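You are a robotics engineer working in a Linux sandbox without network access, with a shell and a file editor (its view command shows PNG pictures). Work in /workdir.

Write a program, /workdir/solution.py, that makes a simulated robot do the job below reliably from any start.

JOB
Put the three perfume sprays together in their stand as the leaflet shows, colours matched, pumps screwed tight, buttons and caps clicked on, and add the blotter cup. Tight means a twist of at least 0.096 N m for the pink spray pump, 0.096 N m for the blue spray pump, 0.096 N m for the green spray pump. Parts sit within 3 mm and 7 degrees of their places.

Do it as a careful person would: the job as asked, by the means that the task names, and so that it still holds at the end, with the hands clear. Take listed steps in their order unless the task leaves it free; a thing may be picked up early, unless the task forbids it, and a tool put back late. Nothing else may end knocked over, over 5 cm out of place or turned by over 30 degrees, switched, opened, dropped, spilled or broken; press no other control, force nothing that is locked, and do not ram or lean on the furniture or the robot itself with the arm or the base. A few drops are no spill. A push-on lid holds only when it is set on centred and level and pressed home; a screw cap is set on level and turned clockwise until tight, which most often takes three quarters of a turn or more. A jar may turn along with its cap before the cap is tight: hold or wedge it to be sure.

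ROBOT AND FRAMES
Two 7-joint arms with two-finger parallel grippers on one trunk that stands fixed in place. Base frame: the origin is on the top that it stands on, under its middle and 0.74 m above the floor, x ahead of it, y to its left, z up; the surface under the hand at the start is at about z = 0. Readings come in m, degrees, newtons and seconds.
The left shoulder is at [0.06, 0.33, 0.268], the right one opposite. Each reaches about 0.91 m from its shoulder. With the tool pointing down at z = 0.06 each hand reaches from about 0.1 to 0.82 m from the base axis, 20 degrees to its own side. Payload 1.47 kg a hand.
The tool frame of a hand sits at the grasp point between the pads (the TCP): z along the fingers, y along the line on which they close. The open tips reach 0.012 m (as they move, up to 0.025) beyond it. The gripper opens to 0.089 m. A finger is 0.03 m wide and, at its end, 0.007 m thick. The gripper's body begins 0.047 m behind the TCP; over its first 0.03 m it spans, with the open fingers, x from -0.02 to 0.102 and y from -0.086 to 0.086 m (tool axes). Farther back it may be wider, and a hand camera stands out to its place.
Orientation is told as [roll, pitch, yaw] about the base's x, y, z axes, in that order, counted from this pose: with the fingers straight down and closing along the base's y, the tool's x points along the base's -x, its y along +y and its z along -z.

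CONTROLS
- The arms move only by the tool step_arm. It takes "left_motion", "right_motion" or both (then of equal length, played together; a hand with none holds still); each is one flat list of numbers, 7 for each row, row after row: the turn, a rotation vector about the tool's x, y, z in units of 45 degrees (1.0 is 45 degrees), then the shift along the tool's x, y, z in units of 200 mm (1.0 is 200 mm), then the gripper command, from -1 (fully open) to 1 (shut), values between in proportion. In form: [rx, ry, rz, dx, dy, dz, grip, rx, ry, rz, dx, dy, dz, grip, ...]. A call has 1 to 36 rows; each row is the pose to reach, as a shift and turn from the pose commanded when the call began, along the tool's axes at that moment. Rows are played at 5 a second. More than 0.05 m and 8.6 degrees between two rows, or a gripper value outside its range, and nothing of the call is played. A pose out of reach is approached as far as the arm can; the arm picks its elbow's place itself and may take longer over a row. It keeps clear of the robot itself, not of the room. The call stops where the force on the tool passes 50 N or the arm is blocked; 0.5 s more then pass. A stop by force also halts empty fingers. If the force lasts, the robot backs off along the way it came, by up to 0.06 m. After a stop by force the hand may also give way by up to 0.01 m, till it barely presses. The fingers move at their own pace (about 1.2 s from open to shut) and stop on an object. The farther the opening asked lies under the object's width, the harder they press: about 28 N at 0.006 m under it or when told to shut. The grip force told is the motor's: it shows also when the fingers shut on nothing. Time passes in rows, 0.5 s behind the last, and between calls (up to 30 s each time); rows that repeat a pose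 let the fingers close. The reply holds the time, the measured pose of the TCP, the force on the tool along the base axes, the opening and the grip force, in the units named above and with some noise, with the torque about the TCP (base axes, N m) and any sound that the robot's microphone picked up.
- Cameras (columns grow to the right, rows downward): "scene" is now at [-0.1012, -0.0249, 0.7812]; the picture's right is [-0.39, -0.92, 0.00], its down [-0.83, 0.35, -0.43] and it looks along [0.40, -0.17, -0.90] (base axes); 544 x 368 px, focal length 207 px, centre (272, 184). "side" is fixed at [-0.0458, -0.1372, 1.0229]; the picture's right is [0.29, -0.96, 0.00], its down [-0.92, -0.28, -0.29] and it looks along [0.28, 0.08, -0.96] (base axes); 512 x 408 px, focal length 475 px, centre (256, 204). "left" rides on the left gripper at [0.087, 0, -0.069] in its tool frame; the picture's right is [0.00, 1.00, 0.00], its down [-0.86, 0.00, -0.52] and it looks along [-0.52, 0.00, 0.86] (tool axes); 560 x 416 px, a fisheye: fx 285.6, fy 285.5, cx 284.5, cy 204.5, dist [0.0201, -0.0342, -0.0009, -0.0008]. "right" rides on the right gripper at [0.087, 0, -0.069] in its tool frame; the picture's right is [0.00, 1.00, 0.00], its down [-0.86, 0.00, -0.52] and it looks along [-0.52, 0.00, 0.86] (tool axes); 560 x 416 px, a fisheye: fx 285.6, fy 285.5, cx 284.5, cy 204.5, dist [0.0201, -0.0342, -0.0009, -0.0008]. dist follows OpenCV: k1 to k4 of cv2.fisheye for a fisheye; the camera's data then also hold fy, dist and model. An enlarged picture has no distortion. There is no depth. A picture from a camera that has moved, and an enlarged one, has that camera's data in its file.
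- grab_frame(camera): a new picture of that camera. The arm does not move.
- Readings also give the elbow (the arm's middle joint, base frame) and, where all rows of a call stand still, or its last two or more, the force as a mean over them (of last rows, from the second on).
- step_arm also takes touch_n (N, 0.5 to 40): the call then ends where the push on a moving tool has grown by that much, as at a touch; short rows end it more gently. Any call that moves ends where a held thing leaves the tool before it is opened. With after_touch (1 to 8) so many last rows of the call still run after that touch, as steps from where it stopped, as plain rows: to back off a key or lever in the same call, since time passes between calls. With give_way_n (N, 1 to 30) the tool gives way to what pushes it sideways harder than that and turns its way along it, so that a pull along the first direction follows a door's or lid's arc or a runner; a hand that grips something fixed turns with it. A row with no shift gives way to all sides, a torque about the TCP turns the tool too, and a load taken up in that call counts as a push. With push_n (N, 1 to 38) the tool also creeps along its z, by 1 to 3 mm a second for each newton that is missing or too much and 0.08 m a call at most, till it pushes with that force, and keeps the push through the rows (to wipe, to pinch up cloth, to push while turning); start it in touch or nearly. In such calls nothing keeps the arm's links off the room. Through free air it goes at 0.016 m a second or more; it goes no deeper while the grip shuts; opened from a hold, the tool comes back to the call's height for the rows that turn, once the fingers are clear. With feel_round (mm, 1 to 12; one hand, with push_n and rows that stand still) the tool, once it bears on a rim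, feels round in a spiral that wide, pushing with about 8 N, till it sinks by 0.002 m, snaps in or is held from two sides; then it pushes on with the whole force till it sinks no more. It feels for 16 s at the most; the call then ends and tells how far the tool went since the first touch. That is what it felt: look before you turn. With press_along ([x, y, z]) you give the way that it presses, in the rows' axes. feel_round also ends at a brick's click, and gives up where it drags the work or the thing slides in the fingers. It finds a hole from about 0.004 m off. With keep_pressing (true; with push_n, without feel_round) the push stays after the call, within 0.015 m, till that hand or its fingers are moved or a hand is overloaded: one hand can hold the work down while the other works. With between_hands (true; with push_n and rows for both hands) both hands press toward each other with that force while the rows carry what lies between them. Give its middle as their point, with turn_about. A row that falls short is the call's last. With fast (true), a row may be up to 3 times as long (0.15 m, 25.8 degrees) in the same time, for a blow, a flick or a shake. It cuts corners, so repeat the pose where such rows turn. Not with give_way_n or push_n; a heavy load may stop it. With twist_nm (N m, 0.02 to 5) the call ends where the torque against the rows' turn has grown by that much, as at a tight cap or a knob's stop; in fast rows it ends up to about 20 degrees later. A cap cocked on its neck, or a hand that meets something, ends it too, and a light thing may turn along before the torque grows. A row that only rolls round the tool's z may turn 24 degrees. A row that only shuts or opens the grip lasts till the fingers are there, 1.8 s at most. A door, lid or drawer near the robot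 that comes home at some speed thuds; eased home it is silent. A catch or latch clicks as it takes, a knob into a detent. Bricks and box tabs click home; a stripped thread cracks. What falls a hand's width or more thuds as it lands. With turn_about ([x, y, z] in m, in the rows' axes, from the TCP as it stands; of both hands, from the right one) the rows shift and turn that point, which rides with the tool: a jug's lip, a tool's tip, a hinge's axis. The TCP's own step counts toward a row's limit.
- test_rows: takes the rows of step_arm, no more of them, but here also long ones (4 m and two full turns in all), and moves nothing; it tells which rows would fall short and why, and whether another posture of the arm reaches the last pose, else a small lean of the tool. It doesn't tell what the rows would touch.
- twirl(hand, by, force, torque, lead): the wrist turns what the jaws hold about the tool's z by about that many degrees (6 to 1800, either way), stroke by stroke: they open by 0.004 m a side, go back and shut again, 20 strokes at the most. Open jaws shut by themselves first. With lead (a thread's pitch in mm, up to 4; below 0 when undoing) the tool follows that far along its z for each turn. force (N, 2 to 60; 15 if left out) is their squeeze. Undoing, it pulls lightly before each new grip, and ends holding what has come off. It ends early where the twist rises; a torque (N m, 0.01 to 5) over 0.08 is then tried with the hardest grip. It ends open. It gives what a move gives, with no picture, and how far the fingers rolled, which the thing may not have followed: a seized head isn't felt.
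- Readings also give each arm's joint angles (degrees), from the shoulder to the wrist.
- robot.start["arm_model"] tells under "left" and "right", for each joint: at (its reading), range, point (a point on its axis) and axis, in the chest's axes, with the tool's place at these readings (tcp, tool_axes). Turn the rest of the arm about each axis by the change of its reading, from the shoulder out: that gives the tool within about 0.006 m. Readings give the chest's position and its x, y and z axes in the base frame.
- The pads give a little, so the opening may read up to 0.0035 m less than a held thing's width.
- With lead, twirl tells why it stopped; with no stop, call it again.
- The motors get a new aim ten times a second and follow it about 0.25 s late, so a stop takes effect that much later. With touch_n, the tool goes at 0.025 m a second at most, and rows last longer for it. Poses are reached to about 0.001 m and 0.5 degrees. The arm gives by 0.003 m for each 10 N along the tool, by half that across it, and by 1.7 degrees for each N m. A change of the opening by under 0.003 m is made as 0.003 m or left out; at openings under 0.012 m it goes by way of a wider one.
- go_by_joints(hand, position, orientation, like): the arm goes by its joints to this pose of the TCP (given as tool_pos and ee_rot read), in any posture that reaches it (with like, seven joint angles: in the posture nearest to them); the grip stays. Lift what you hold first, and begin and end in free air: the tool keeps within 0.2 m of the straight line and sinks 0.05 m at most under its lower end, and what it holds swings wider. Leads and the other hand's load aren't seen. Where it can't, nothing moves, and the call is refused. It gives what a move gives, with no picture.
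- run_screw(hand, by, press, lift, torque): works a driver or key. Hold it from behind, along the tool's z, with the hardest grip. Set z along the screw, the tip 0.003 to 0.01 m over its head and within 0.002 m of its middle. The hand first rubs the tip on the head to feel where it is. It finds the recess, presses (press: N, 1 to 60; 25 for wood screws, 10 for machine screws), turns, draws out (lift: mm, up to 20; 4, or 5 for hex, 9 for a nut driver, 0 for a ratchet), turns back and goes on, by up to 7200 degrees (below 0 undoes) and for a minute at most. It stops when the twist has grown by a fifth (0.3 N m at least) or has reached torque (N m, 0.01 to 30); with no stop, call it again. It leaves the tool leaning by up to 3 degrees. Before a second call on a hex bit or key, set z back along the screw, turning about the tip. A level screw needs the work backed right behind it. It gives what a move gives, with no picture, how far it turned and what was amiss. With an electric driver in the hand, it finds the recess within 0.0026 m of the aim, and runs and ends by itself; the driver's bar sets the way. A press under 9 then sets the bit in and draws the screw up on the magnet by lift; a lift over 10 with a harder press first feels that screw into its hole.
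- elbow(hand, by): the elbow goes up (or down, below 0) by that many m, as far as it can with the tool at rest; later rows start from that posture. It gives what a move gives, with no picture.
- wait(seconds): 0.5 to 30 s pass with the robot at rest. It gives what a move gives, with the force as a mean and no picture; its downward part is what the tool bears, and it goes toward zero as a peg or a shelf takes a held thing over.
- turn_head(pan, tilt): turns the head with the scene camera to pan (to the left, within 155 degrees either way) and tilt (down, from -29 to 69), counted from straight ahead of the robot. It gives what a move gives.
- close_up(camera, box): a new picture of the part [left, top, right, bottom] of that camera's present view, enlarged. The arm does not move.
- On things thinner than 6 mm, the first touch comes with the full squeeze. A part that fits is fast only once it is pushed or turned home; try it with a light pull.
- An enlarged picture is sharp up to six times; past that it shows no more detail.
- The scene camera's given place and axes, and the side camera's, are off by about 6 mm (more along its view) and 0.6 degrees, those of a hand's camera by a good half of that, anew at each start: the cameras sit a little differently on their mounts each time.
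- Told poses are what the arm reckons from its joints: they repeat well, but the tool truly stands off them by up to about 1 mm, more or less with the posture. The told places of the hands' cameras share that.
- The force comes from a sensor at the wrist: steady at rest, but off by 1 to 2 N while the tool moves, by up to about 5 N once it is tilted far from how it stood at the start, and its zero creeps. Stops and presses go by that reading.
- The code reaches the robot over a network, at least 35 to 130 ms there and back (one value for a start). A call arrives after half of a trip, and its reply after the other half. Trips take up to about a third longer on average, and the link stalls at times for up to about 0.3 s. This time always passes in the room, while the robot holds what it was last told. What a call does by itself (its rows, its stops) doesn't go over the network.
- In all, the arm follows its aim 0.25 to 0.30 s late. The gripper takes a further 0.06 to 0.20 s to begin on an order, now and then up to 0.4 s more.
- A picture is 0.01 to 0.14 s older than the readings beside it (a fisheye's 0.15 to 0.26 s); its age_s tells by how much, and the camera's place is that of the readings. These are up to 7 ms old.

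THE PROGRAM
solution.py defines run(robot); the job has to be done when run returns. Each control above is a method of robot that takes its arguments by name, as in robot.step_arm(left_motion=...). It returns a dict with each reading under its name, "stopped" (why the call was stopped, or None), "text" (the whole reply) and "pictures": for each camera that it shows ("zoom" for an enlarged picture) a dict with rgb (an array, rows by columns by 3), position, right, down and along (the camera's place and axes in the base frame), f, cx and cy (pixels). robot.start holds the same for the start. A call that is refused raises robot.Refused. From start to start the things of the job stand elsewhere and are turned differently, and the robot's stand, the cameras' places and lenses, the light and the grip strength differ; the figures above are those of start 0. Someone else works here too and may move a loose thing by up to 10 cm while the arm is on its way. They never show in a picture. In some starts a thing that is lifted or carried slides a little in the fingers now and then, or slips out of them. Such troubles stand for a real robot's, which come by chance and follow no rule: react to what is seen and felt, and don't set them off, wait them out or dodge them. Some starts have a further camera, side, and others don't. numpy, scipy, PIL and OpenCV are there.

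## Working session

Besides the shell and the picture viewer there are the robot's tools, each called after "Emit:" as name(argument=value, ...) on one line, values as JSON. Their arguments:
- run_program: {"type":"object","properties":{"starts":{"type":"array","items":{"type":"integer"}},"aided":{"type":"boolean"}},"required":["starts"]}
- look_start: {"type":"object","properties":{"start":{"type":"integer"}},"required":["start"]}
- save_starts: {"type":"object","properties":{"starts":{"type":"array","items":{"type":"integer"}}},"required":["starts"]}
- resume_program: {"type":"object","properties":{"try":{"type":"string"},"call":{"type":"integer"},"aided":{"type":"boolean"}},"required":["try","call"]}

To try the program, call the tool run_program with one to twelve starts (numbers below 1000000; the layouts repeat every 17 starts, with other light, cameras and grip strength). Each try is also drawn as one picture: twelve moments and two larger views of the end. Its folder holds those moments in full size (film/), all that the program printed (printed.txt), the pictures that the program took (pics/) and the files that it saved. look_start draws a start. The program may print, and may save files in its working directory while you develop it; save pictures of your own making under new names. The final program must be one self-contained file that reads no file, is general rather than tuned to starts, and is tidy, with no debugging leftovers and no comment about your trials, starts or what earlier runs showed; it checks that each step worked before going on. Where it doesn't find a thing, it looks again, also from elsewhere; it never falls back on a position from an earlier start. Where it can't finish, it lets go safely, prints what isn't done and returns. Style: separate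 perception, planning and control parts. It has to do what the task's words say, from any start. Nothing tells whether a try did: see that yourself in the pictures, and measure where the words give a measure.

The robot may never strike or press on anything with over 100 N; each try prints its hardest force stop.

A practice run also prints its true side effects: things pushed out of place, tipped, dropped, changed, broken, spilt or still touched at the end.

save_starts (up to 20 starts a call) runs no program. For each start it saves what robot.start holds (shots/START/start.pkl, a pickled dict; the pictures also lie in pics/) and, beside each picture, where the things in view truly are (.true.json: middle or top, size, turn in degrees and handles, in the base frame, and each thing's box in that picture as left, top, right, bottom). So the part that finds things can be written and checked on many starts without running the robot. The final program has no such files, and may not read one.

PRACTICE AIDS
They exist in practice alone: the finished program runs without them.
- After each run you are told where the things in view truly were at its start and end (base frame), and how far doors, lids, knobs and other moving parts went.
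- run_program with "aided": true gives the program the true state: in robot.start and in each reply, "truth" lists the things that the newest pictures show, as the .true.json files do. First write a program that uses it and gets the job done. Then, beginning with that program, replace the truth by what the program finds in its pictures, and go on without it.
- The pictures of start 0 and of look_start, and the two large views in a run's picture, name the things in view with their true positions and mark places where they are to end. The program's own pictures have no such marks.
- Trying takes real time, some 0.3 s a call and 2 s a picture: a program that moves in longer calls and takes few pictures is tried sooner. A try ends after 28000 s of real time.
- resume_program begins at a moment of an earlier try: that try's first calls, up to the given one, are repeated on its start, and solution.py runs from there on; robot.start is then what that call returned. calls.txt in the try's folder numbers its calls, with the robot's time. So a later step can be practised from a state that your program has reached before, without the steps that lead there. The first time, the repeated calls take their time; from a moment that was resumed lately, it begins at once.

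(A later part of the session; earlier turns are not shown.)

```bash
cd /workdir && cat src/70_arm.py src/75_crew.py
```

```text
# ----------------------------------------------------------------------------
# Control: one arm with its gripper and camera
# ----------------------------------------------------------------------------

class Trouble(Exception):
    """A step did not go as planned. The message tells what was seen."""


class Blocked(Trouble):
    """An arm did not get to where it was sent."""


class Dropped(Trouble):
    """A part has left the fingers."""


class Link:
    """Calls the robot, and keeps its latest readings and what it heard."""

    def __init__(self, robot):
        self.robot = robot
        self.readings = robot.start
        self.sounds = []

    def call(self, control, **arguments):
        try:
            reply = getattr(self.robot, control)(**arguments)
        except self.robot.Refused as refusal:
            raise Blocked(f"{control} was refused: {refusal}") from refusal
        if "left_tool_pos" in reply:
            self.readings = reply
        self.sounds += [line for line in reply["text"].splitlines() if line.startswith("heard")]
        return reply

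    def clicked(self):
        return any("snap" in sound or "click" in sound for sound in self.sounds)


class Arm:
    ROWS_PER_CALL = 20
    GIVE = 0.0005      # metres by which the arm yields to each newton
    OUTWARD = 0.42     # a push downward also drives the hand away from the shoulder, by this share

    def __init__(self, link, hand):
        self.link, self.hand = link, hand
        self.chain = Chain(link.robot.start, hand)
        self.lens = link.robot.start["pictures"][hand]
        self.aim = self.pose
        self.asked_opening = self.opening
        self.told_mounts = [inverse(self.pose) @ camera_pose(self.lens)]
        self.mount = self.told_mounts[0]
        self.table_tone = None

    def read(self, name):
        return np.array(self.link.readings[f"{self.hand}_{name}"], float)

    @property
    def pose(self):
        axes = Rotation.from_euler("xyz", self.read("ee_rot"), degrees=True).as_matrix()
        return frame(axes @ FINGERS_DOWN, self.read("tool_pos"))

    @property
    def joints(self):
        return np.radians(self.read("joint angles"))

    @property
    def opening(self):
        return float(self.read("grip_width"))

    @property
    def force(self):
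        return self.read("mean force" if f"{self.hand}_mean force" in self.link.readings else "ft_force")

    def rows(self, poses):
        steps = inverse(self.aim) @ np.array(poses)
        turns = Rotation.from_matrix(steps[:, :3, :3]).as_rotvec(degrees=True)
        for before, after in zip(turns, turns[1:]):
            if np.linalg.norm(after - before) > 180:
                after -= 360 * unit(after)
        rows = np.column_stack([turns / 45, steps[:, :3, 3] / 0.2,
                                np.full(len(poses), np.clip(1 - 2 * self.asked_opening / FULL_OPENING, -1, 1))])
        return {f"{self.hand}_motion": rows.ravel().tolist()}

    def play(self, poses, **guards):
        """Send the poses as rows. Returns why the robot stopped short, or None."""
        for first in range(0, len(poses), self.ROWS_PER_CALL):
            batch = poses[first:first + self.ROWS_PER_CALL]
            stopped = self.link.call("step_arm", **self.rows(batch), **guards)["stopped"]
            self.aim = self.pose if stopped else batch[-1]
            if stopped and "left the tool" in stopped:
                raise Dropped(f"the part slipped out of the {self.hand} hand")
            if stopped:
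                return stopped
        return None

    def move(self, *poses, stride=0.04, slack=0.004):
        """Go through free air, and come to rest at the last pose, or within the slack of it."""
        stopped = self.play(subdivide([self.aim, *poses], stride, 8) + [poses[-1]] * 2)
        distance, angle = gap_between(self.pose, poses[-1])
        self.aim = blend(self.aim, self.pose, 1.0 if distance > 0.004 or angle > 2.5 else 0.5)
        if stopped or distance > slack or angle > 625 * slack:
            raise Blocked(f"the {self.hand} arm fell short of a pose ({stopped or 'no stop was told'})")

    def settle(self, pose):
        """Go to a pose close by, and correct till it is met closely."""
        for _ in range(3):
            self.move(pose, stride=0.01)
            distance, angle = gap_between(self.pose, pose)
            if distance < 0.0006 and angle < 0.6:
                return

    def feel(self, pose, newtons, stride=0.005):
        """Go slowly toward the pose. Returns whether something was touched on the way."""
        stopped = self.play(subdivide([self.aim, pose], stride, 4) + [pose] * 2, touch_n=newtons)
        if stopped and "force on the tool changed" not in stopped:
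            raise Blocked(f"the {self.hand} arm was stopped: {stopped}")
        return bool(stopped)

    def push(self, newtons, floor, until=lambda: False):
        """Push straight down with up to this force, the TCP going no lower than floor, then ease off."""
        start = self.pose[:3, 3]
        inward = unit((self.chain.shoulder - start) * (1, 1, 0))
        self.play([self.aim] * 2)
        zero, force, correction, hardest = self.force, np.zeros(3), np.zeros(3), 0.0
        for _ in range(40):
            sink = np.clip((newtons - force[2]) * self.GIVE * 1.2, 0.001, 0.0025)
            step = correction - sink * Z + inward * sink * self.OUTWARD * (force[2] > 1 or newtons > 15)
            stopped = self.play([shifted(self.aim, step)] * 3)
            force = self.force - zero
            hardest = max(hardest, force[2])
            if stopped or hardest >= newtons or self.pose[2, 3] <= floor or until():
                break
            drift = (self.pose[:3, 3] - start) * (0.7 if newtons > 15 else 0)
            correction = (0.7 * self.GIVE * force - drift) * (1, 1, 0)
        reached = self.pose
        self.play([blend(self.aim, reached, share) for share in (0.35, 0.7, 1, 1, 1)])
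        return hardest

    def grip(self, opening):
        self.asked_opening = opening
        self.play([self.aim] * 2)
        return self.opening

    def reaches(self, route, *last):
        """The robot's own word on whether it can follow the route and go on to the last poses."""
        poses = [route[k] for k in np.unique(np.linspace(0, len(route) - 1, 32).round().astype(int))] + list(last)
        return "every row is in reach" in self.link.call("test_rows", **self.rows(poses))["text"]

    def take_posture(self, pose, joints=None):
        """Go to the pose with the joints near the given ones, or with the elbow plainly up."""
        joints = self.chain.solve([pose])[0][0] if joints is None else joints
        angles = Rotation.from_matrix(pose[:3, :3] @ FINGERS_DOWN).as_euler("xyz", degrees=True)
        stopped = self.link.call("go_by_joints", hand=self.hand, position=pose[:3, 3].tolist(),
                                 orientation=angles.tolist(), like=np.degrees(joints).tolist())["stopped"]
        self.aim = self.pose
        if stopped:
            raise Blocked(f"the {self.hand} arm was stopped: {stopped}")

    def twirl(self, degrees, torque):
        """Screw in what lies between the fingers. Returns whether the torque was reached."""
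        reply = self.link.call("twirl", hand=self.hand, by=degrees, force=20, torque=torque, lead=THREAD_PITCH * 1000)
        self.aim, self.asked_opening = self.pose, self.opening
        return "rose to the torque" in (reply["stopped"] or "")

    def look(self, point=None, radius=None):
        """A close-up of a ball round the point, or with no point the widest square picture."""
        middle, half = np.array([self.lens["cx"], self.lens["cy"]]), np.inf
        size = np.array(self.lens["rgb"].shape[1::-1])
        if point is not None:
            local = transform(inverse(self.pose @ self.mount), point)
            middle = middle + self.lens["f"] * np.radians(angle_between(local, Z)) * unit(local[:2])
            half = self.lens["f"] * radius / np.linalg.norm(local)
        half = np.clip(half, 45, size.min() / 2)
        middle = np.clip(middle, half, size - half)
        box = np.concatenate([middle - half, middle + half]).round().astype(int).tolist()
        picture = self.link.call("close_up", camera=self.hand, box=box)["pictures"]["zoom"]
        self.told_mounts.append(inverse(self.pose) @ camera_pose(picture))
        told = np.median(self.told_mounts, axis=0)
        tool = camera_pose(picture) @ inverse(frame(nearest_axes(told[:3, :3]), told[:3, 3]))
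        return View(picture, self.hand, tool, self.mount, self.opening, self.table_tone)

    def calibrate(self):
        """Find the camera's true place from its view of the fingers. Returns whether that worked."""
        self.table_tone = self.table_tone or self.look().table
        views = []
        for opening in (0.085, 0.05, 0.02):
            self.grip(opening)
            views.append(self.look(transform(self.pose, 0.01 * Z), 0.016 + opening / 2))
        mount, agreement = fit_mount(views, self.told_mounts[-1])
        self.grip(0.0)
        if agreement > 0.4:
            self.mount = mount
        return agreement > 0.4


# ----------------------------------------------------------------------------
# Control: moving about and looking for things
# ----------------------------------------------------------------------------

class Crew:
    """Both arms and what they know of the table. One arm works while the other waits aside."""

    def __init__(self, robot):
        self.link = Link(robot)
        self.arms = {hand: Arm(self.link, hand) for hand in HANDS}
        self.world = World([arm.chain.shoulder for arm in self.arms.values()])
        self.held = {}

    def route(self, arm, goal):
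        held = self.held.get(arm.hand)
        openings = (arm.opening, arm.opening if held else arm.asked_opening)
        return plan_route(self.world, arm.chain, arm.joints, arm.aim, goal, openings, held)[0]

    def first_out_of_reach(self, arm, holds):
        """The first of the holds that the robot says it can't get to, taking them one after the other; or None."""
        poses, joints = [arm.aim], arm.joints
        for hold in holds:
            above = shifted(hold.tool, hold.loaded[-1] + 0.04 * Z)
            route, joints = plan_route(self.world, arm.chain, joints, poses[-1], above, (hold.opening,))
            poses += route
            if not arm.reaches(poses, shifted(hold.tool, hold.empty[-1]), hold.tool):
                return hold
        return None

    def travel(self, arm, goal):
        """Take the hand to the goal over everything that stands between."""
        poses = self.route(arm, goal)
        if not arm.reaches(poses):
            self.unwind(arm)
            poses = self.route(arm, goal)
            if not arm.reaches(poses):
                raise Blocked(f"the {arm.hand} arm can't reach a pose")
        arm.move(*poses)

    def unwind(self, arm):
        """Bring the arm into its plain posture, high up and far from the wall. Returns whether it had to move."""
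        plain = shifted(station_pose(arm.chain, 0, 0.28, 0), 0.06 * Z)
        distance, angle = gap_between(arm.pose, plain)
        if distance < 0.01 and angle < 5:
            return False
        arm.move(*self.route(arm, frame(arm.aim[:3, :3], plain[:3, 3])), slack=0.08)
        arm.take_posture(plain)
        return True

    def park(self, arm):
        aside = station_pose(arm.chain, *PARKING)
        if gap_between(arm.pose, aside)[0] > 0.02:
            self.travel(arm, aside)
        if arm.joints[0] < 0:
            with contextlib.suppress(Blocked):
                arm.take_posture(aside, TUCKED)

    def make_way_for(self, arm):
        """Park the other arm, and make this one ready if it is parked."""
        for other in self.arms.values():
            if other is not arm:
                self.park(other)
        if gap_between(arm.pose, station_pose(arm.chain, *PARKING))[0] < 0.02 and arm.joints[0] > 0:
            arm.take_posture(arm.aim)

    def prepare(self):
        """Raise both hands, and find out how their cameras sit."""
        for arm in self.arms.values():
            arm.move(shifted(arm.pose, (CRUISE - arm.pose[2, 3]) * Z))
        for arm in self.arms.values():
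            self.make_way_for(arm)
            for station in STATIONS[:3]:
                self.travel(arm, station_pose(arm.chain, *station))
                if arm.calibrate():
                    break

    def sweep(self, stops):
        """A wide view from each (arm, pose)."""
        views = []
        for arm, pose in stops:
            self.make_way_for(arm)
            self.travel(arm, pose)
            if arm.opening > 0.005:
                arm.grip(0.0)
            views.append(arm.look())
        return views

    def zoom(self, stops, views, targets):
        """Go back to the stops that showed each (points, count) best. Returns each target's close-ups."""
        chosen = [best_views(views, points, self.world.others(), count) for points, count in targets]
        close_ups = [[] for _ in targets]
        for (arm, pose), view in reversed(list(zip(stops, views))):
            wanted = [k for k, best in enumerate(chosen) if view in best]
            if wanted:
                self.make_way_for(arm)
                self.travel(arm, pose)
            for k in wanted:
                close_ups[k].append(arm.look(targets[k][0].mean(axis=0), 0.075))
        return close_ups

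    def survey(self, wanted, stops, area, propped=False):
        """Look for the wanted parts, and for stand and holder while they are not known. Returns the views."""
        world, views = self.world, self.sweep(stops)
        slabs = [] if world.pockets else [find_slab(kind, views, world.fixtures) for kind in ("stand", "holder")]
        slabs = [world.put(slab) for slab in slabs if slab]
        spots = find_spots(sorted({part.solids[0].paint for part in wanted}), views, area, world.others())
        ball = lattice(0.012, 0.012, 3) + 0.02 * Z
        targets = [(place + ball, 4) for _, place in spots]
        targets += [(transform(slab.pose, [(x * along, y * 0.039, 0.014) for along in (0.03, 0.06, 0.09)]), 3)
                    for slab in slabs for x in (-1, 1) for y in (-1, 1)]
        close_ups = self.zoom(stops, views, targets)
        for k, slab in enumerate(slabs):
            near = sum(close_ups[len(spots) + 4 * k:][:4], [])
            slab = world.put(slab.at(fit_slab(slab, near, world.others(), 0.003).pose))
            reading = slab.kind == "stand" and read_strips(slab, near, world.others(slab.name))
            if reading:
                world.put(reading[0])
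                world.pockets = reading[1]
        sightings = [sighting for (paint, place), near in zip(spots, close_ups) if len(near) > 1
                     for sighting in sight_parts([part for part in wanted if part.solids[0].paint == paint],
                                                 place, near, world.others(), propped)]
        for part in choose_parts(sightings, world.others()):
            world.put(part)
        return views + sum(close_ups, [])

    def map_table(self, views):
        """Make the views agree with each other, then measure all things again and map the rest."""
        world = self.world
        for arm in self.arms.values():
            own = [view for view in views if view.hand == arm.hand]
            arm.mount = refine_mount(own, arm.mount, list(world.things.values()), world.others())
            for view in own:
                view.set_mount(arm.mount)
        for thing in list(world.things.values()):
            slab = thing.kind in ("stand", "holder")
            points = transform(thing.pose, thing.vertices[::4])
            near = [view for view in views if view.shows(points).any()] if slab else best_views(
                views, points, world.others(thing.name), 6)
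            fit = fit_slab(thing, near, world.others(), 0.003) if slab else fit_part(thing, near, world.others(), 0.003, 5)
            world.put(thing.at(fit.pose))
        world.clutter = Clutter.carve(views, world.others())
        world.back = find_far_edge(views)

    def stations(self, turned=0, near=None):
        """Every station of both arms, or those near a place. turned (degrees) gives other ones."""
        stops = [(arm, station_pose(arm.chain, azimuth + turned * (azimuth < 60), radius))
                 for arm in reversed(self.arms.values()) for azimuth, radius in STATIONS]
        if near is None:
            return stops
        nearest = np.argsort([np.linalg.norm(pose[:3, 3] - near) for _, pose in stops])
        return [stops[k] for k in sorted(nearest[:6])]
```

```bash
cd /workdir && cat src/80_skills.py
```

```text
# ----------------------------------------------------------------------------
# Control: picking, placing and fastening
# ----------------------------------------------------------------------------

class Mislaid(Trouble):
    """A thing is not where it was thought to be."""

    def __init__(self, thing, message):
        super().__init__(message)
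        self.thing = thing


class Missing(Trouble):
    """A thing was not found, wherever the cameras looked."""


class Stuck(Trouble):
    """No way to go on was found."""


class Handler:
    TOUCH = 4.0          # newtons at which a careful move ends
    ARM_ERROR = 0.0017   # a single look that moves the stand by more than this is not believed
    HARDEST_PRESS = 42.0
    TIGHT = 0.18         # newton metres, with a margin over what is asked
    # Where to try next when a part meets the rim of its seat: (toward the camera, across), in millimetres.
    NUDGES = ((0, 0), (0.8, 0), (-0.8, 0), (0, 0.7), (0, -0.7), (1.5, 0), (-1.5, 0),
              (0.8, 0.7), (-0.8, -0.7), (0.8, -0.7), (-0.8, 0.7))

    def __init__(self, crew):
        self.crew, self.world = crew, crew.world
        self.trail = []          # poses by which the hand can get out of where it is, the last one first
        self.heading_for = None  # the hold that the hand is on its way to
        self.grip_width = 0.0    # what the fingers shut to on the part that they hold

    def watch(self, arm, point, radius):
        view = arm.look(point, radius)
        if arm.hand in self.crew.held:
            held = self.crew.held[arm.hand]
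            view.blockers.append(held.at(view.tool @ held.pose))
        return view

    def measure(self, arm, thing, views):
        """Add a view of the thing to the views, and place the thing anew from them all."""
        others = self.world.others(thing.name)
        view = self.watch(arm, thing.centre, thing.radius + 0.015)
        fit = fit_slab if thing.kind == "stand" else functools.partial(fit_part, spin=6)
        latest = fit(thing, [view], others, 0.005)
        if latest.samples > (60 if thing.kind == "stand" else 15) and latest.agreement < 0.4:
            raise Mislaid(thing, f"the {thing.name} is not seen where it was")
        views.append(view)
        return self.world.put(thing.at(fit(thing.at(latest.pose), views, others, 0.002).pose))

    def creep(self, arm, pose):
        """Go on into a tight place, where nothing should be touched."""
        self.trail.append(arm.aim)
        if arm.feel(pose, self.TOUCH):
            raise Blocked(f"the {arm.hand} hand touched something on its way in")
        if gap_between(arm.pose, pose)[0] > 0.003:
            raise Blocked(f"the {arm.hand} arm fell short of a pose")

    def back_out(self, arm, way):
        start = arm.aim
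        self.trail = [shifted(start, way[-1])]
        arm.move(*[shifted(start, offset) for offset in way], stride=0.012, slack=0.02)
        self.trail = []

    def retreat(self, arm):
        """After trouble: back the way the hand came, and a little higher."""
        trail, self.trail = self.trail[::-1] or [arm.aim], []
        arm.move(*trail, shifted(trail[-1], np.clip(CRUISE - trail[-1][2, 3], 0, 0.04) * Z), stride=0.012, slack=0.08)

    def approach(self, arm, landmark, hold, short_by=0.0):
        """Bring the fingers to the hold, following the landmark as it is seen on the way.

        Returns the landmark as last seen, and the views of it.
        """
        self.crew.make_way_for(arm)
        self.heading_for, arm.asked_opening = hold, hold.opening
        self.crew.travel(arm, shifted(hold.tool, hold.empty[-1]))
        seen, views, outward = landmark, [], unit(hold.empty[0])
        for offset in [*hold.empty[-2::-1], 0.02 * outward, short_by * outward]:
            seen = self.measure(arm, seen, views)
            distance, angle = gap_between(seen.pose, landmark.pose)
            if distance > 0.004 or angle > 8:
                raise Trouble(f"the {landmark.name} is {distance * 1000:.0f} mm and {angle:.0f} degrees off where it was")
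            self.creep(arm, shifted(seen.pose @ inverse(landmark.pose) @ hold.tool, offset))
        return self.measure(arm, seen, views), views

    def pick(self, arm, part, transfer):
        hold, width = transfer.pick, transfer.grip.width
        seen, views = self.approach(arm, part, hold)
        turned = true_attitude(seen, views, self.world.others(part.name))
        if angle_between(turned.axis, seen.axis) > 20:
            self.world.put(turned)
            raise Trouble(f"the {part.name} lies another way round than it seemed to")
        found = arm.grip(0.0)
        if not width - 0.004 < found < width + 0.002:
            arm.grip(hold.opening)
            raise Mislaid(part, f"the fingers shut to {found * 1000:.1f} mm on the {part.name}")
        self.crew.held[arm.hand] = clamped(seen, arm.pose, inverse(hold.tool) @ part.pose)
        self.grip_width = found
        self.world.forget(part.name)
        self.check_hold(arm, np.cross(arm.pose[:3, 1], Z))
        self.back_out(arm, hold.loaded)
        self.check_hold(arm)

    def check_hold(self, arm, way=-Z, knocked=False):
        """See that the part is still in the fingers, and how it lies there now. It is likeliest to slide that way."""
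        held = self.crew.held[arm.hand]
        if arm.opening < 0.001:
            raise Dropped(f"the {held.name} is no longer between the fingers")
        regripped = self.regripped(arm)
        view = arm.look(transform(arm.pose, held.centre), held.radius + 0.015)
        pose = fit_in_hand(held.at(view.tool @ held.pose), view, self.world.others(), way, knocked or regripped)
        self.crew.held[arm.hand] = held.at(inverse(view.tool) @ pose)
        if regripped:
            self.grip_width = arm.opening
            raise Trouble(f"the fingers have lost their grip on the {held.name} and caught it elsewhere")

    def regripped(self, arm):
        return arm.opening < 0.001 or abs(arm.opening - self.grip_width) > 0.002

    def locate(self, arm, support, goal, hover):
        """Look at the support while going down to hover. Returns the small move by which this arm finds it off."""
        views = []
        seen = self.measure(arm, support, views)
        arm.move(hover)
        change = self.measure(arm, seen, views).pose @ inverse(support.pose)
        if support.kind != "stand":
            return change
        self.world.put(support)
        return change if gap_between(change @ goal.pose, goal.pose)[0] < self.ARM_ERROR else frame()

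    def spun_to_suit(self, arm, goal, hold):
        """The goal's pose, spun about its axis as the hold has it."""
        spins = SPINS[::12] if goal.kind == "bottle" else SPINS
        return min(goal.pose @ spins, key=lambda pose: gap_between(pose, hold.tool @ self.crew.held[arm.hand].pose)[1])

    def descend(self, arm, goal, hold, nudge=(0, 0)):
        """Take the held part down to the goal, or till it touches. Returns the tool's pose for the goal."""
        self.check_hold(arm, knocked=any(nudge))
        tool = self.spun_to_suit(arm, goal, hold) @ inverse(self.crew.held[arm.hand].pose)
        tool = shifted(tool, (nudge[0] * unit(np.cross(tool[:3, 1], -Z)) + nudge[1] * tool[:3, 1]) / 1000)
        self.trail = [shifted(tool, hold.loaded[-1] + 0.015 * Z)]
        arm.settle(shifted(tool, hold.loaded[-1] - 0.005 * Z))
        arm.feel(shifted(tool, -0.001 * Z), 3.0, 0.003)
        if self.regripped(arm):
            self.check_hold(arm)
        return tool

    def let_go(self, arm, goal, hold):
        arm.grip(hold.opening)
        del self.crew.held[arm.hand]
        self.world.put(goal)
        self.back_out(arm, hold.empty)

    def set_down(self, arm, goal, hold):
        """Put the held part on the table."""
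        self.heading_for = hold
        self.crew.travel(arm, shifted(hold.tool, hold.loaded[-1] + 0.02 * Z))
        tool = self.descend(arm, goal, hold)
        if arm.pose[2, 3] > tool[2, 3] + 0.02:
            raise Blocked(f"the {goal.name} meets something above the table")
        self.let_go(arm, goal, hold)
        if goal.kind == "button":
            self.world.forget(goal.name)

    def insert(self, arm, goal, hold):
        """Put the held part on its seat, and press it on if it is a button or cap. Returns whether it clicked."""
        self.heading_for, link = hold, self.crew.link
        hover = shifted(hold.tool, hold.loaded[-1])
        self.crew.travel(arm, shifted(hover, 0.04 * Z))
        stroke = SEATS[goal.kind].loose - seat_offset(self.world, goal)[2] if goal.kind in PUSH_ON else 0.0
        goal = goal.at(self.locate(arm, self.world[support_of(goal)], goal, hover) @ goal.pose)
        link.sounds.clear()
        tool = self.find_seat(arm, goal, hold, stroke)
        if goal.kind in PUSH_ON and not link.clicked():
            arm.push(self.HARDEST_PRESS, tool[2, 3], link.clicked)
        self.let_go(arm, goal, hold)
        return goal.kind in PUSH_ON and link.clicked()

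    def find_seat(self, arm, goal, hold, stroke):
        """Lower the part till it bears on its seat, stroke over the goal. Where it meets a rim, try close by."""
        leeway = SEATS[goal.kind].leeway
        for nudge in self.NUDGES:
            tool = self.descend(arm, goal, hold, nudge)
            met, bearing = arm.pose[2, 3], tool[2, 3] + stroke
            if met > bearing + min(leeway, 0.003):
                arm.push(10.0, bearing)
            yielded = met - arm.pose[2, 3] > 0.0008
            if arm.pose[2, 3] < bearing + leeway + 0.003 * yielded or self.crew.link.clicked():
                return tool
            arm.move(shifted(arm.aim, (tool[2, 3] + hold.loaded[-1][2] - 0.005 - arm.aim[2, 3]) * Z), stride=0.006)
        raise Blocked(f"the {goal.name} does not go down into its place")

    def inspect(self, arm, part):
        """Look whether the part sits on its seat, and how high. Returns it as seen."""
        seen = sight_on_seat(self.world, part, self.watch(arm, part.centre, part.radius + 0.02))
        if not seen:
            raise Mislaid(part, f"the {part.name} is not seen on its seat")
        return self.world.put(seen)

    def hover_over(self, arm, part, hold):
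        """Inspect the part from the start of the way in. Returns it as seen, and the hold that suits its height."""
        self.heading_for, arm.asked_opening = hold, hold.opening
        self.crew.travel(arm, shifted(hold.tool, hold.empty[-1]))
        seen = self.inspect(arm, part)
        return seen, hold._replace(tool=shifted(hold.tool, seen.pose[:3, 3] - part.pose[:3, 3]))

    def screw(self, arm, part, hold):
        """Screw the pump on. Returns whether the twist rose to tight."""
        self.approach(arm, part, hold)
        tight = any(arm.twirl(1500, self.TIGHT) for _ in range(2))
        arm.grip(hold.opening)
        self.back_out(arm, hold.empty)
        return tight

    def press(self, arm, part, hold):
        """Press the part on with shut fingertips. Returns whether it clicked, or bore the full force when home."""
        home = hold.tool[2, 3] + SEATS[part.kind].home - seat_offset(self.world, part)[2]
        self.approach(arm, part, hold, 0.005)
        self.crew.link.sounds.clear()
        arm.feel(shifted(arm.aim, (home - 0.002 - arm.aim[2, 3]) * Z), self.TOUCH, 0.002)
        force = arm.push(self.HARDEST_PRESS, home - 0.003, self.crew.link.clicked)
        fast = (self.crew.link.clicked() or force >= self.HARDEST_PRESS) and arm.pose[2, 3] < home + 0.003
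        self.back_out(arm, hold.empty)
        return fast
```

```bash
cd /workdir && cat src/90_job.py
```

```text
# ----------------------------------------------------------------------------
# The job
# ----------------------------------------------------------------------------

class Job:
    TRIES = 16     # steps with one part before it is given up
    PLANS = 30     # plans for one step that the robot may turn down

    def __init__(self, robot):
        self.crew = Crew(robot)
        self.world = self.crew.world
        self.planner = Planner(self.world, {hand: arm.chain for hand, arm in self.crew.arms.items()})
        self.handler = Handler(self.crew)
        self.grip = None         # on the part that was picked last
        self.done = set()

    @property
    def arm(self):
        return self.crew.arms[self.planner.busy_hand]

    def missing(self):
        return [part for part in kit_parts() if part.name not in self.world]

    def take_stock(self):
        self.crew.prepare()
        views = []
        for turned in (0, 12, -12):
            if self.missing() or not self.world.pockets:
                views += self.crew.survey(self.missing(), self.crew.stations(turned), WORK_AREA)
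        if not self.world.pockets:
            raise Missing("the stand with its coloured strips is nowhere to be seen")
        self.crew.map_table(views)

    def vetted(self, make_plan, holds_of):
        """The best plan that the robot says it can follow."""
        for _ in range(self.PLANS):
            plan = make_plan()
            if not plan:
                break
            self.planner.busy_hand = plan.hand
            self.crew.make_way_for(self.arm)
            doubtful = self.crew.first_out_of_reach(self.arm, holds_of(plan))
            if doubtful and self.crew.unwind(self.arm):
                self.arm.grip(0.0)
                doubtful = self.crew.first_out_of_reach(self.arm, holds_of(plan))
            if not doubtful:
                return plan
            self.planner.vetoes[plan.hand].append(doubtful.tool)
        raise Stuck("no safe way to do the next step was found")

    def hover_over(self, part):
        """Go to a part that should sit on its seat. Returns it as seen, and the hold for working on it."""
        hold = self.vetted(lambda: self.planner.visit(part), lambda visit: [visit.hold]).hold
        return self.handler.hover_over(self.arm, part, hold)

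    def carry(self, part):
        """Take the part to its seat, or make a move toward that. Returns whether it clicked on."""
        transfer = self.vetted(lambda: self.planner.transfer(part), lambda plan: [plan.pick, plan.place])
        part, self.grip = self.world[transfer.goal.name], transfer.grip
        self.handler.pick(self.arm, part, transfer)
        if not is_on_seat(self.world, transfer.goal):
            self.planner.set_downs[part.name] += 1
            self.handler.set_down(self.arm, transfer.goal, transfer.place)
            return False
        clicked = self.handler.insert(self.arm, transfer.goal, transfer.place)
        self.handler.inspect(self.arm, self.world[part.name])
        return clicked

    def fasten(self, part):
        """Screw or press on a part that sits on its seat."""
        part, hold = self.hover_over(part)
        felt = (self.handler.screw if part.kind == "pump" else self.handler.press)(self.arm, part, hold)
        self.handler.inspect(self.arm, part)
        if not felt:
            raise Trouble(f"the {part.name} was not felt to go home")

    def look_on_seat(self, model):
        """Look for a part on its seat, from two sides if need be."""
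        for _ in range(2):
            with contextlib.suppress(Mislaid):
                return self.hover_over(model.at(seat_pose(self.world, model, SEATS[model.kind].loose)))
            self.planner.vetoes[self.arm.hand].append(self.handler.heading_for.tool)

    def look_on_table(self, model, stops, area):
        views = self.crew.survey(self.missing(), stops, area, propped=True)
        if model.name in self.world:
            self.world.clutter = self.world.clutter.cleared_round(self.world[model.name], views, self.world.others())

    def find_again(self, model):
        """Look for a part round where it was last, then everywhere. Its seat comes first if it was last above that."""
        last = self.world.last_seen.get(model.name)
        areas = [(self.crew.stations(near=last.centre), (last.centre - 0.2, last.centre + 0.2))] if last else []
        areas += [(self.crew.stations(turned), WORK_AREA) for turned in (12, -12)]
        searches = [functools.partial(self.look_on_table, model, *area) for area in areas]
        above_seat = last and np.hypot(*seat_offset(self.world, last)[:2]) < 0.03
        searches.insert(0 if above_seat else 2, functools.partial(self.look_on_seat, model))
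        for search in searches:
            search()
            if model.name in self.world:
                return self.world[model.name]
        raise Missing(f"the {model.name} is nowhere to be seen")

    def find_stand_again(self):
        """Measure the stand afresh, and move along what sits in it."""
        world = self.world
        old, pockets = world["stand"], world.pockets
        seated = [thing for thing in world.others() if thing.kind in SEATS and is_on_seat(world, thing)]
        for thing in seated + [old]:
            world.forget(thing.name)
        world.pockets = {}
        for stops in (self.crew.stations(near=old.centre), self.crew.stations(12)):
            if not world.pockets:
                self.crew.survey([], stops, WORK_AREA)
        if not world.pockets:
            world.pockets = pockets
            world.put(old)
        for part in seated:
            world.put(part.at(world["stand"].pose @ inverse(old.pose) @ part.pose))

    def put_down(self):
        """Set what the hand holds down in an open place."""
        arm = self.arm
        held = self.crew.held[arm.hand]
        plan = self.planner.put_down(arm.hand, held.at(arm.pose @ held.pose), self.grip)
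        if not plan:
            raise Trouble(f"no place to set the {held.name} down was found")
        self.handler.set_down(arm, *plan)

    def start_afresh(self, model):
        """Forget what the arms could not reach and where the part and its neighbours were, and straighten the arm."""
        self.planner.forgive()
        for part in [model] + (loose_near(self.world, self.world[model.name], 0.08) if model.name in self.world else []):
            self.world.forget(part.name)
        self.crew.unwind(self.arm)

    def recover(self, trouble, model):
        print(f"Trouble: {trouble}.")
        if isinstance(trouble, Blocked) and self.handler.heading_for:
            self.planner.vetoes[self.arm.hand].append(self.handler.heading_for.tool)
        self.handler.heading_for = None
        if isinstance(trouble, Dropped) and self.crew.held:
            lost = self.crew.held.pop(self.arm.hand)
            self.world.last_seen[lost.name] = lost.at(self.arm.pose @ lost.pose)
        self.handler.retreat(self.arm)
        if self.crew.held:
            self.put_down()
        if isinstance(trouble, Mislaid):
            if trouble.thing.kind == "stand" or trouble.thing.name in self.done:
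                self.find_stand_again()
            else:
                self.world.forget(trouble.thing.name)
        if isinstance(trouble, Stuck):
            self.start_afresh(model)

    def advance(self, model):
        """Take the next step with one part. Returns whether the part is fitted."""
        part = self.world[model.name] if model.name in self.world else self.find_again(model)
        if not is_on_seat(self.world, part):
            if not self.carry(part):
                return False
        elif SEATS[part.kind].loose:
            self.fasten(part)
        if seat_offset(self.world, self.world[part.name])[2] > SEATS[part.kind].home + 0.0032:
            raise Trouble(f"the {part.name} is seen to stand too high")
        self.world.put(part.at(seat_pose(self.world, part, SEATS[part.kind].home)))
        return True

    def fit(self, model):
        """Take step after step with one part, and set right what goes wrong."""
        trouble, dead_ends = None, 0
        for _ in range(self.TRIES):
            try:
                if trouble:
                    self.recover(trouble, model)
                trouble = None
                if self.advance(model):
                    self.done.add(model.name)
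                    return
            except Trouble as latest:
                trouble, dead_ends = latest, dead_ends + isinstance(latest, Stuck)
                if isinstance(trouble, Missing) or dead_ends > 2:
                    raise
        raise Stuck(f"the {model.name} could not be fitted in {self.TRIES} steps")

    def do(self):
        self.take_stock()
        for model in kit_parts():
            if model.name not in self.done:
                self.planner.forgive()
                self.fit(model)

    def leave(self):
        """Set down what is still held, and take both hands clear."""
        with contextlib.suppress(Trouble):
            self.handler.retreat(self.arm)
        with contextlib.suppress(Trouble):
            if self.crew.held:
                self.put_down()
        for arm in self.crew.arms.values():
            with contextlib.suppress(Trouble):
                self.crew.park(arm)


def run(robot):
    job = Job(robot)
    try:
        job.do()
    except Trouble as trouble:
        print(f"Stopped: {trouble}.")
    finally:
        job.leave()
        undone = [part.name for part in kit_parts() if part.name not in job.done]
        print("Not done: " + ", ".join(undone) if undone else "All parts are fitted.")
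```

Emit:
run_program(starts=[35,19,20,23], aided=true)

```text
start 35: the program ran to its end; ended at 1279 s after 779 calls; force stops 0; side effects: none; picture: runs/047_start35/film.png
truly, at the start (base frame, m): marble perfume stand middle [0.325, -0.145, 0.014], turned -90.0 degrees; pink perfume bottle middle [0.424, -0.275, 0.031], turned -89.0 degrees; blue perfume bottle middle [0.413, -0.161, 0.031], turned -125.0 degrees; green perfume bottle middle [0.237, -0.029, 0.031], turned -108.0 degrees; blotter cup middle [0.186, -0.393, 0.042], turned -177.0 degrees; pink spray pump middle [0.229, -0.276, 0.012], turned -7.0 degrees; pink spray button middle [0.206, 0.053, 0.007], turned 24.0 degrees; pink spray cap middle [0.359, 0.091, 0.014], turned 67.0 degrees; blue spray pump middle [0.258, -0.204, 0.012], turned 111.0 degrees; blue spray button middle [0.165, -0.252, 0.007], turned 133.0 degrees; blue spray cap middle [0.156, 0.007, 0.014], turned -74.0 degrees; green spray pump middle [0.177, -0.081, 0.012], turned 56.0 degrees; green spray button middle [0.156, 0.076, 0.007], turned 98.0 degrees; green spray cap middle [0.357, 0.212, 0.014], turned -6.0 degrees; perfume spray leaflet middle [0.604, -0.04, 0.133], turned -93.0 degrees; pump holder middle [0.32, -0.34, 0.025], turned -90.0 degrees
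truly, at the end (base frame, m): marble perfume stand middle [0.325, -0.145, 0.014], turned -90.0 degrees; pink perfume bottle middle [0.326, -0.052, 0.043], turned -90.0 degrees; blue perfume bottle middle [0.325, -0.114, 0.043], turned -90.0 degrees; green perfume bottle middle [0.325, -0.176, 0.043], turned -89.0 degrees; blotter cup middle [0.326, -0.238, 0.054], turned -176.0 degrees; pink spray pump middle [0.326, -0.052, 0.062], turned 94.0 degrees; pink spray button middle [0.326, -0.052, 0.092], turned -7.0 degrees; pink spray cap middle [0.326, -0.052, 0.091], turned 51.0 degrees; blue spray pump middle [0.325, -0.114, 0.062], turned 165.0 degrees; blue spray button middle [0.325, -0.114, 0.092], turned 56.0 degrees; blue spray cap middle [0.325, -0.114, 0.091], turned -89.0 degrees; green spray pump middle [0.325, -0.176, 0.062], turned 167.0 degrees; green spray button middle [0.325, -0.176, 0.092], turned 54.0 degrees; green spray cap middle [0.325, -0.176, 0.091], turned -37.0 degrees; stepped side middle [0.215, 0.575, 0.083], turned -90.0 degrees; powder brush middle [0.445, -0.567, 0.034], turned -90.0 degrees

start 19: the program ran to its end; ended at 1784 s after 1053 calls; force stops 0; side effects: none; picture: runs/047_start19/film.png
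truly, at the start (base frame, m): marble perfume stand middle [0.325, -0.045, 0.014], turned -90.0 degrees; pink perfume bottle middle [0.431, 0.061, 0.031], turned -103.0 degrees; blue perfume bottle middle [0.403, -0.021, 0.031], turned 170.0 degrees; green perfume bottle middle [0.271, 0.133, 0.031], turned -141.0 degrees; blotter cup middle [0.451, -0.331, 0.042], turned -82.0 degrees; pink spray pump middle [0.263, -0.043, 0.012], turned -95.0 degrees; pink spray button middle [0.264, 0.041, 0.007], turned -156.0 degrees; pink spray cap middle [0.442, -0.072, 0.014], turned 90.0 degrees; blue spray pump middle [0.177, -0.084, 0.012], turned -169.0 degrees; blue spray button middle [0.4, -0.149, 0.007], turned -93.0 degrees; blue spray cap middle [0.217, -0.021, 0.014], turned -82.0 degrees; green spray pump middle [0.172, -0.009, 0.012], turned -14.0 degrees; green spray button middle [0.168, -0.146, 0.007], turned 67.0 degrees; green spray cap middle [0.181, 0.076, 0.014], turned 116.0 degrees; pump holder middle [0.32, -0.24, 0.025], turned -90.0 degrees; perfume spray leaflet middle [0.576, 0.063, 0.133], turned -89.0 degrees
truly, at the end (base frame, m): marble perfume stand middle [0.325, -0.045, 0.014], turned -90.0 degrees; pink perfume bottle middle [0.325, 0.048, 0.043], turned 90.0 degrees; blue perfume bottle middle [0.325, -0.014, 0.043], turned -90.0 degrees; green perfume bottle middle [0.325, -0.076, 0.043], turned -89.0 degrees; blotter cup middle [0.326, -0.138, 0.054], turned -22.0 degrees; pink spray pump middle [0.325, 0.048, 0.062], turned 50.0 degrees; pink spray button middle [0.325, 0.048, 0.092], turned 114.0 degrees; pink spray cap middle [0.325, 0.048, 0.091], turned -154.0 degrees; blue spray pump middle [0.325, -0.014, 0.062], turned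 -103.0 degrees; blue spray button middle [0.325, -0.014, 0.092], turned -102.0 degrees; blue spray cap middle [0.325, -0.014, 0.091], turned -68.0 degrees; green spray pump middle [0.325, -0.076, 0.062], turned -9.0 degrees; green spray button middle [0.325, -0.076, 0.092], turned 82.0 degrees; green spray cap middle [0.325, -0.076, 0.091], turned 86.0 degrees; stepped side middle [0.215, 0.675, 0.083], turned -90.0 degrees; stepped side middle [0.215, 0.72, 0.083], turned -90.0 degrees

start 20: the program ran to its end; ended at 1591 s after 874 calls; force stops 0; side effects: none; picture: runs/047_start20/film.png
truly, at the start (base frame, m): marble perfume stand middle [0.314, 0.011, 0.014], turned -91.0 degrees; pink perfume bottle middle [0.404, -0.061, 0.031], turned -30.0 degrees; blue perfume bottle middle [0.456, 0.345, 0.031], turned -160.0 degrees; green perfume bottle middle [0.145, 0.024, 0.031], turned 75.0 degrees; blotter cup middle [0.186, -0.187, 0.042], turned 84.0 degrees; pink spray pump middle [0.234, 0.053, 0.012], turned -117.0 degrees; pink spray button middle [0.406, -0.288, 0.007], turned 6.0 degrees; pink spray cap middle [0.27, 0.181, 0.014], turned 121.0 degrees; blue spray pump middle [0.398, -0.24, 0.012], turned 0.0 degrees; blue spray button middle [0.246, -0.08, 0.007], turned -39.0 degrees; blue spray cap middle [0.151, -0.084, 0.014], turned 63.0 degrees; green spray pump middle [0.437, 0.061, 0.012], turned 136.0 degrees; green spray button middle [0.208, 0.278, 0.007], turned -144.0 degrees; green spray cap middle [0.229, 0.005, 0.014], turned 171.0 degrees; pump holder middle [0.32, -0.19, 0.025], turned -90.0 degrees; perfume spray leaflet middle [0.606, -0.06, 0.133], turned -87.0 degrees
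truly, at the end (base frame, m): marble perfume stand middle [0.314, 0.011, 0.014], turned -91.0 degrees; pink perfume bottle middle [0.316, 0.104, 0.043], turned -91.0 degrees; blue perfume bottle middle [0.315, 0.042, 0.043], turned 88.0 degrees; green perfume bottle middle [0.313, -0.02, 0.043], turned 89.0 degrees; blotter cup middle [0.312, -0.082, 0.054], turned 97.0 degrees; pink spray pump middle [0.316, 0.104, 0.062], turned 49.0 degrees; pink spray button middle [0.316, 0.104, 0.092], turned 62.0 degrees; pink spray cap middle [0.316, 0.104, 0.091], turned 104.0 degrees; blue spray pump middle [0.315, 0.042, 0.062], turned 19.0 degrees; blue spray button middle [0.315, 0.042, 0.093], turned -71.0 degrees; blue spray cap middle [0.315, 0.042, 0.091], turned 124.0 degrees; green spray pump middle [0.313, -0.02, 0.062], turned -80.0 degrees; green spray button middle [0.313, -0.02, 0.092], turned 145.0 degrees; green spray cap middle [0.313, -0.02, 0.091], turned 170.0 degrees; stepped side middle [0.215, 0.725, 0.083], turned -90.0 degrees; stepped side middle [0.215, 0.77, 0.083], turned -90.0 degrees

start 23: the program ran to its end; ended at 1171 s after 771 calls; force stops 0; side effects: none; picture: runs/047_start23/film.png
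truly, at the start (base frame, m): marble perfume stand middle [0.295, -0.036, 0.014], turned -103.0 degrees; pink perfume bottle middle [0.457, 0.061, 0.031], turned 88.0 degrees; blue perfume bottle middle [0.395, -0.094, 0.031], turned 81.0 degrees; green perfume bottle middle [0.089, 0.06, 0.031], turned 159.0 degrees; blotter cup middle [0.217, -0.364, 0.042], turned 55.0 degrees; pink spray pump middle [0.398, -0.007, 0.012], turned 130.0 degrees; pink spray button middle [0.111, -0.052, 0.007], turned -135.0 degrees; pink spray cap middle [0.168, 0.252, 0.014], turned 27.0 degrees; blue spray pump middle [0.411, 0.05, 0.012], turned -100.0 degrees; blue spray button middle [0.145, 0.16, 0.007], turned -131.0 degrees; blue spray cap middle [0.343, 0.2, 0.014], turned -150.0 degrees; green spray pump middle [0.149, -0.177, 0.012], turned 37.0 degrees; green spray button middle [0.152, 0.026, 0.007], turned 30.0 degrees; green spray cap middle [0.284, 0.135, 0.014], turned 168.0 degrees; perfume spray leaflet middle [0.589, -0.12, 0.133], turned -91.0 degrees; pump holder middle [0.32, -0.24, 0.025], turned -90.0 degrees
truly, at the end (base frame, m): marble perfume stand middle [0.295, -0.036, 0.014], turned -103.0 degrees; pink perfume bottle middle [0.316, 0.055, 0.043], turned -103.0 degrees; blue perfume bottle middle [0.302, -0.006, 0.043], turned 77.0 degrees; green perfume bottle middle [0.289, -0.066, 0.043], turned 77.0 degrees; blotter cup middle [0.275, -0.127, 0.054], turned -156.0 degrees; pink spray pump middle [0.316, 0.055, 0.062], turned 24.0 degrees; pink spray button middle [0.316, 0.055, 0.093], turned -115.0 degrees; pink spray cap middle [0.316, 0.055, 0.091], turned 89.0 degrees; blue spray pump middle [0.302, -0.006, 0.062], turned -43.0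 degrees; blue spray button middle [0.302, -0.006, 0.092], turned -88.0 degrees; blue spray cap middle [0.302, -0.006, 0.091], turned -164.0 degrees; green spray pump middle [0.289, -0.066, 0.062], turned 168.0 degrees; green spray button middle [0.289, -0.066, 0.092], turned 10.0 degrees; green spray cap middle [0.289, -0.066, 0.091], turned 141.0 degrees; stepped side middle [0.215, 0.675, 0.083], turned -90.0 degrees; stepped side middle [0.215, 0.72, 0.083], turned -90.0 degrees
```

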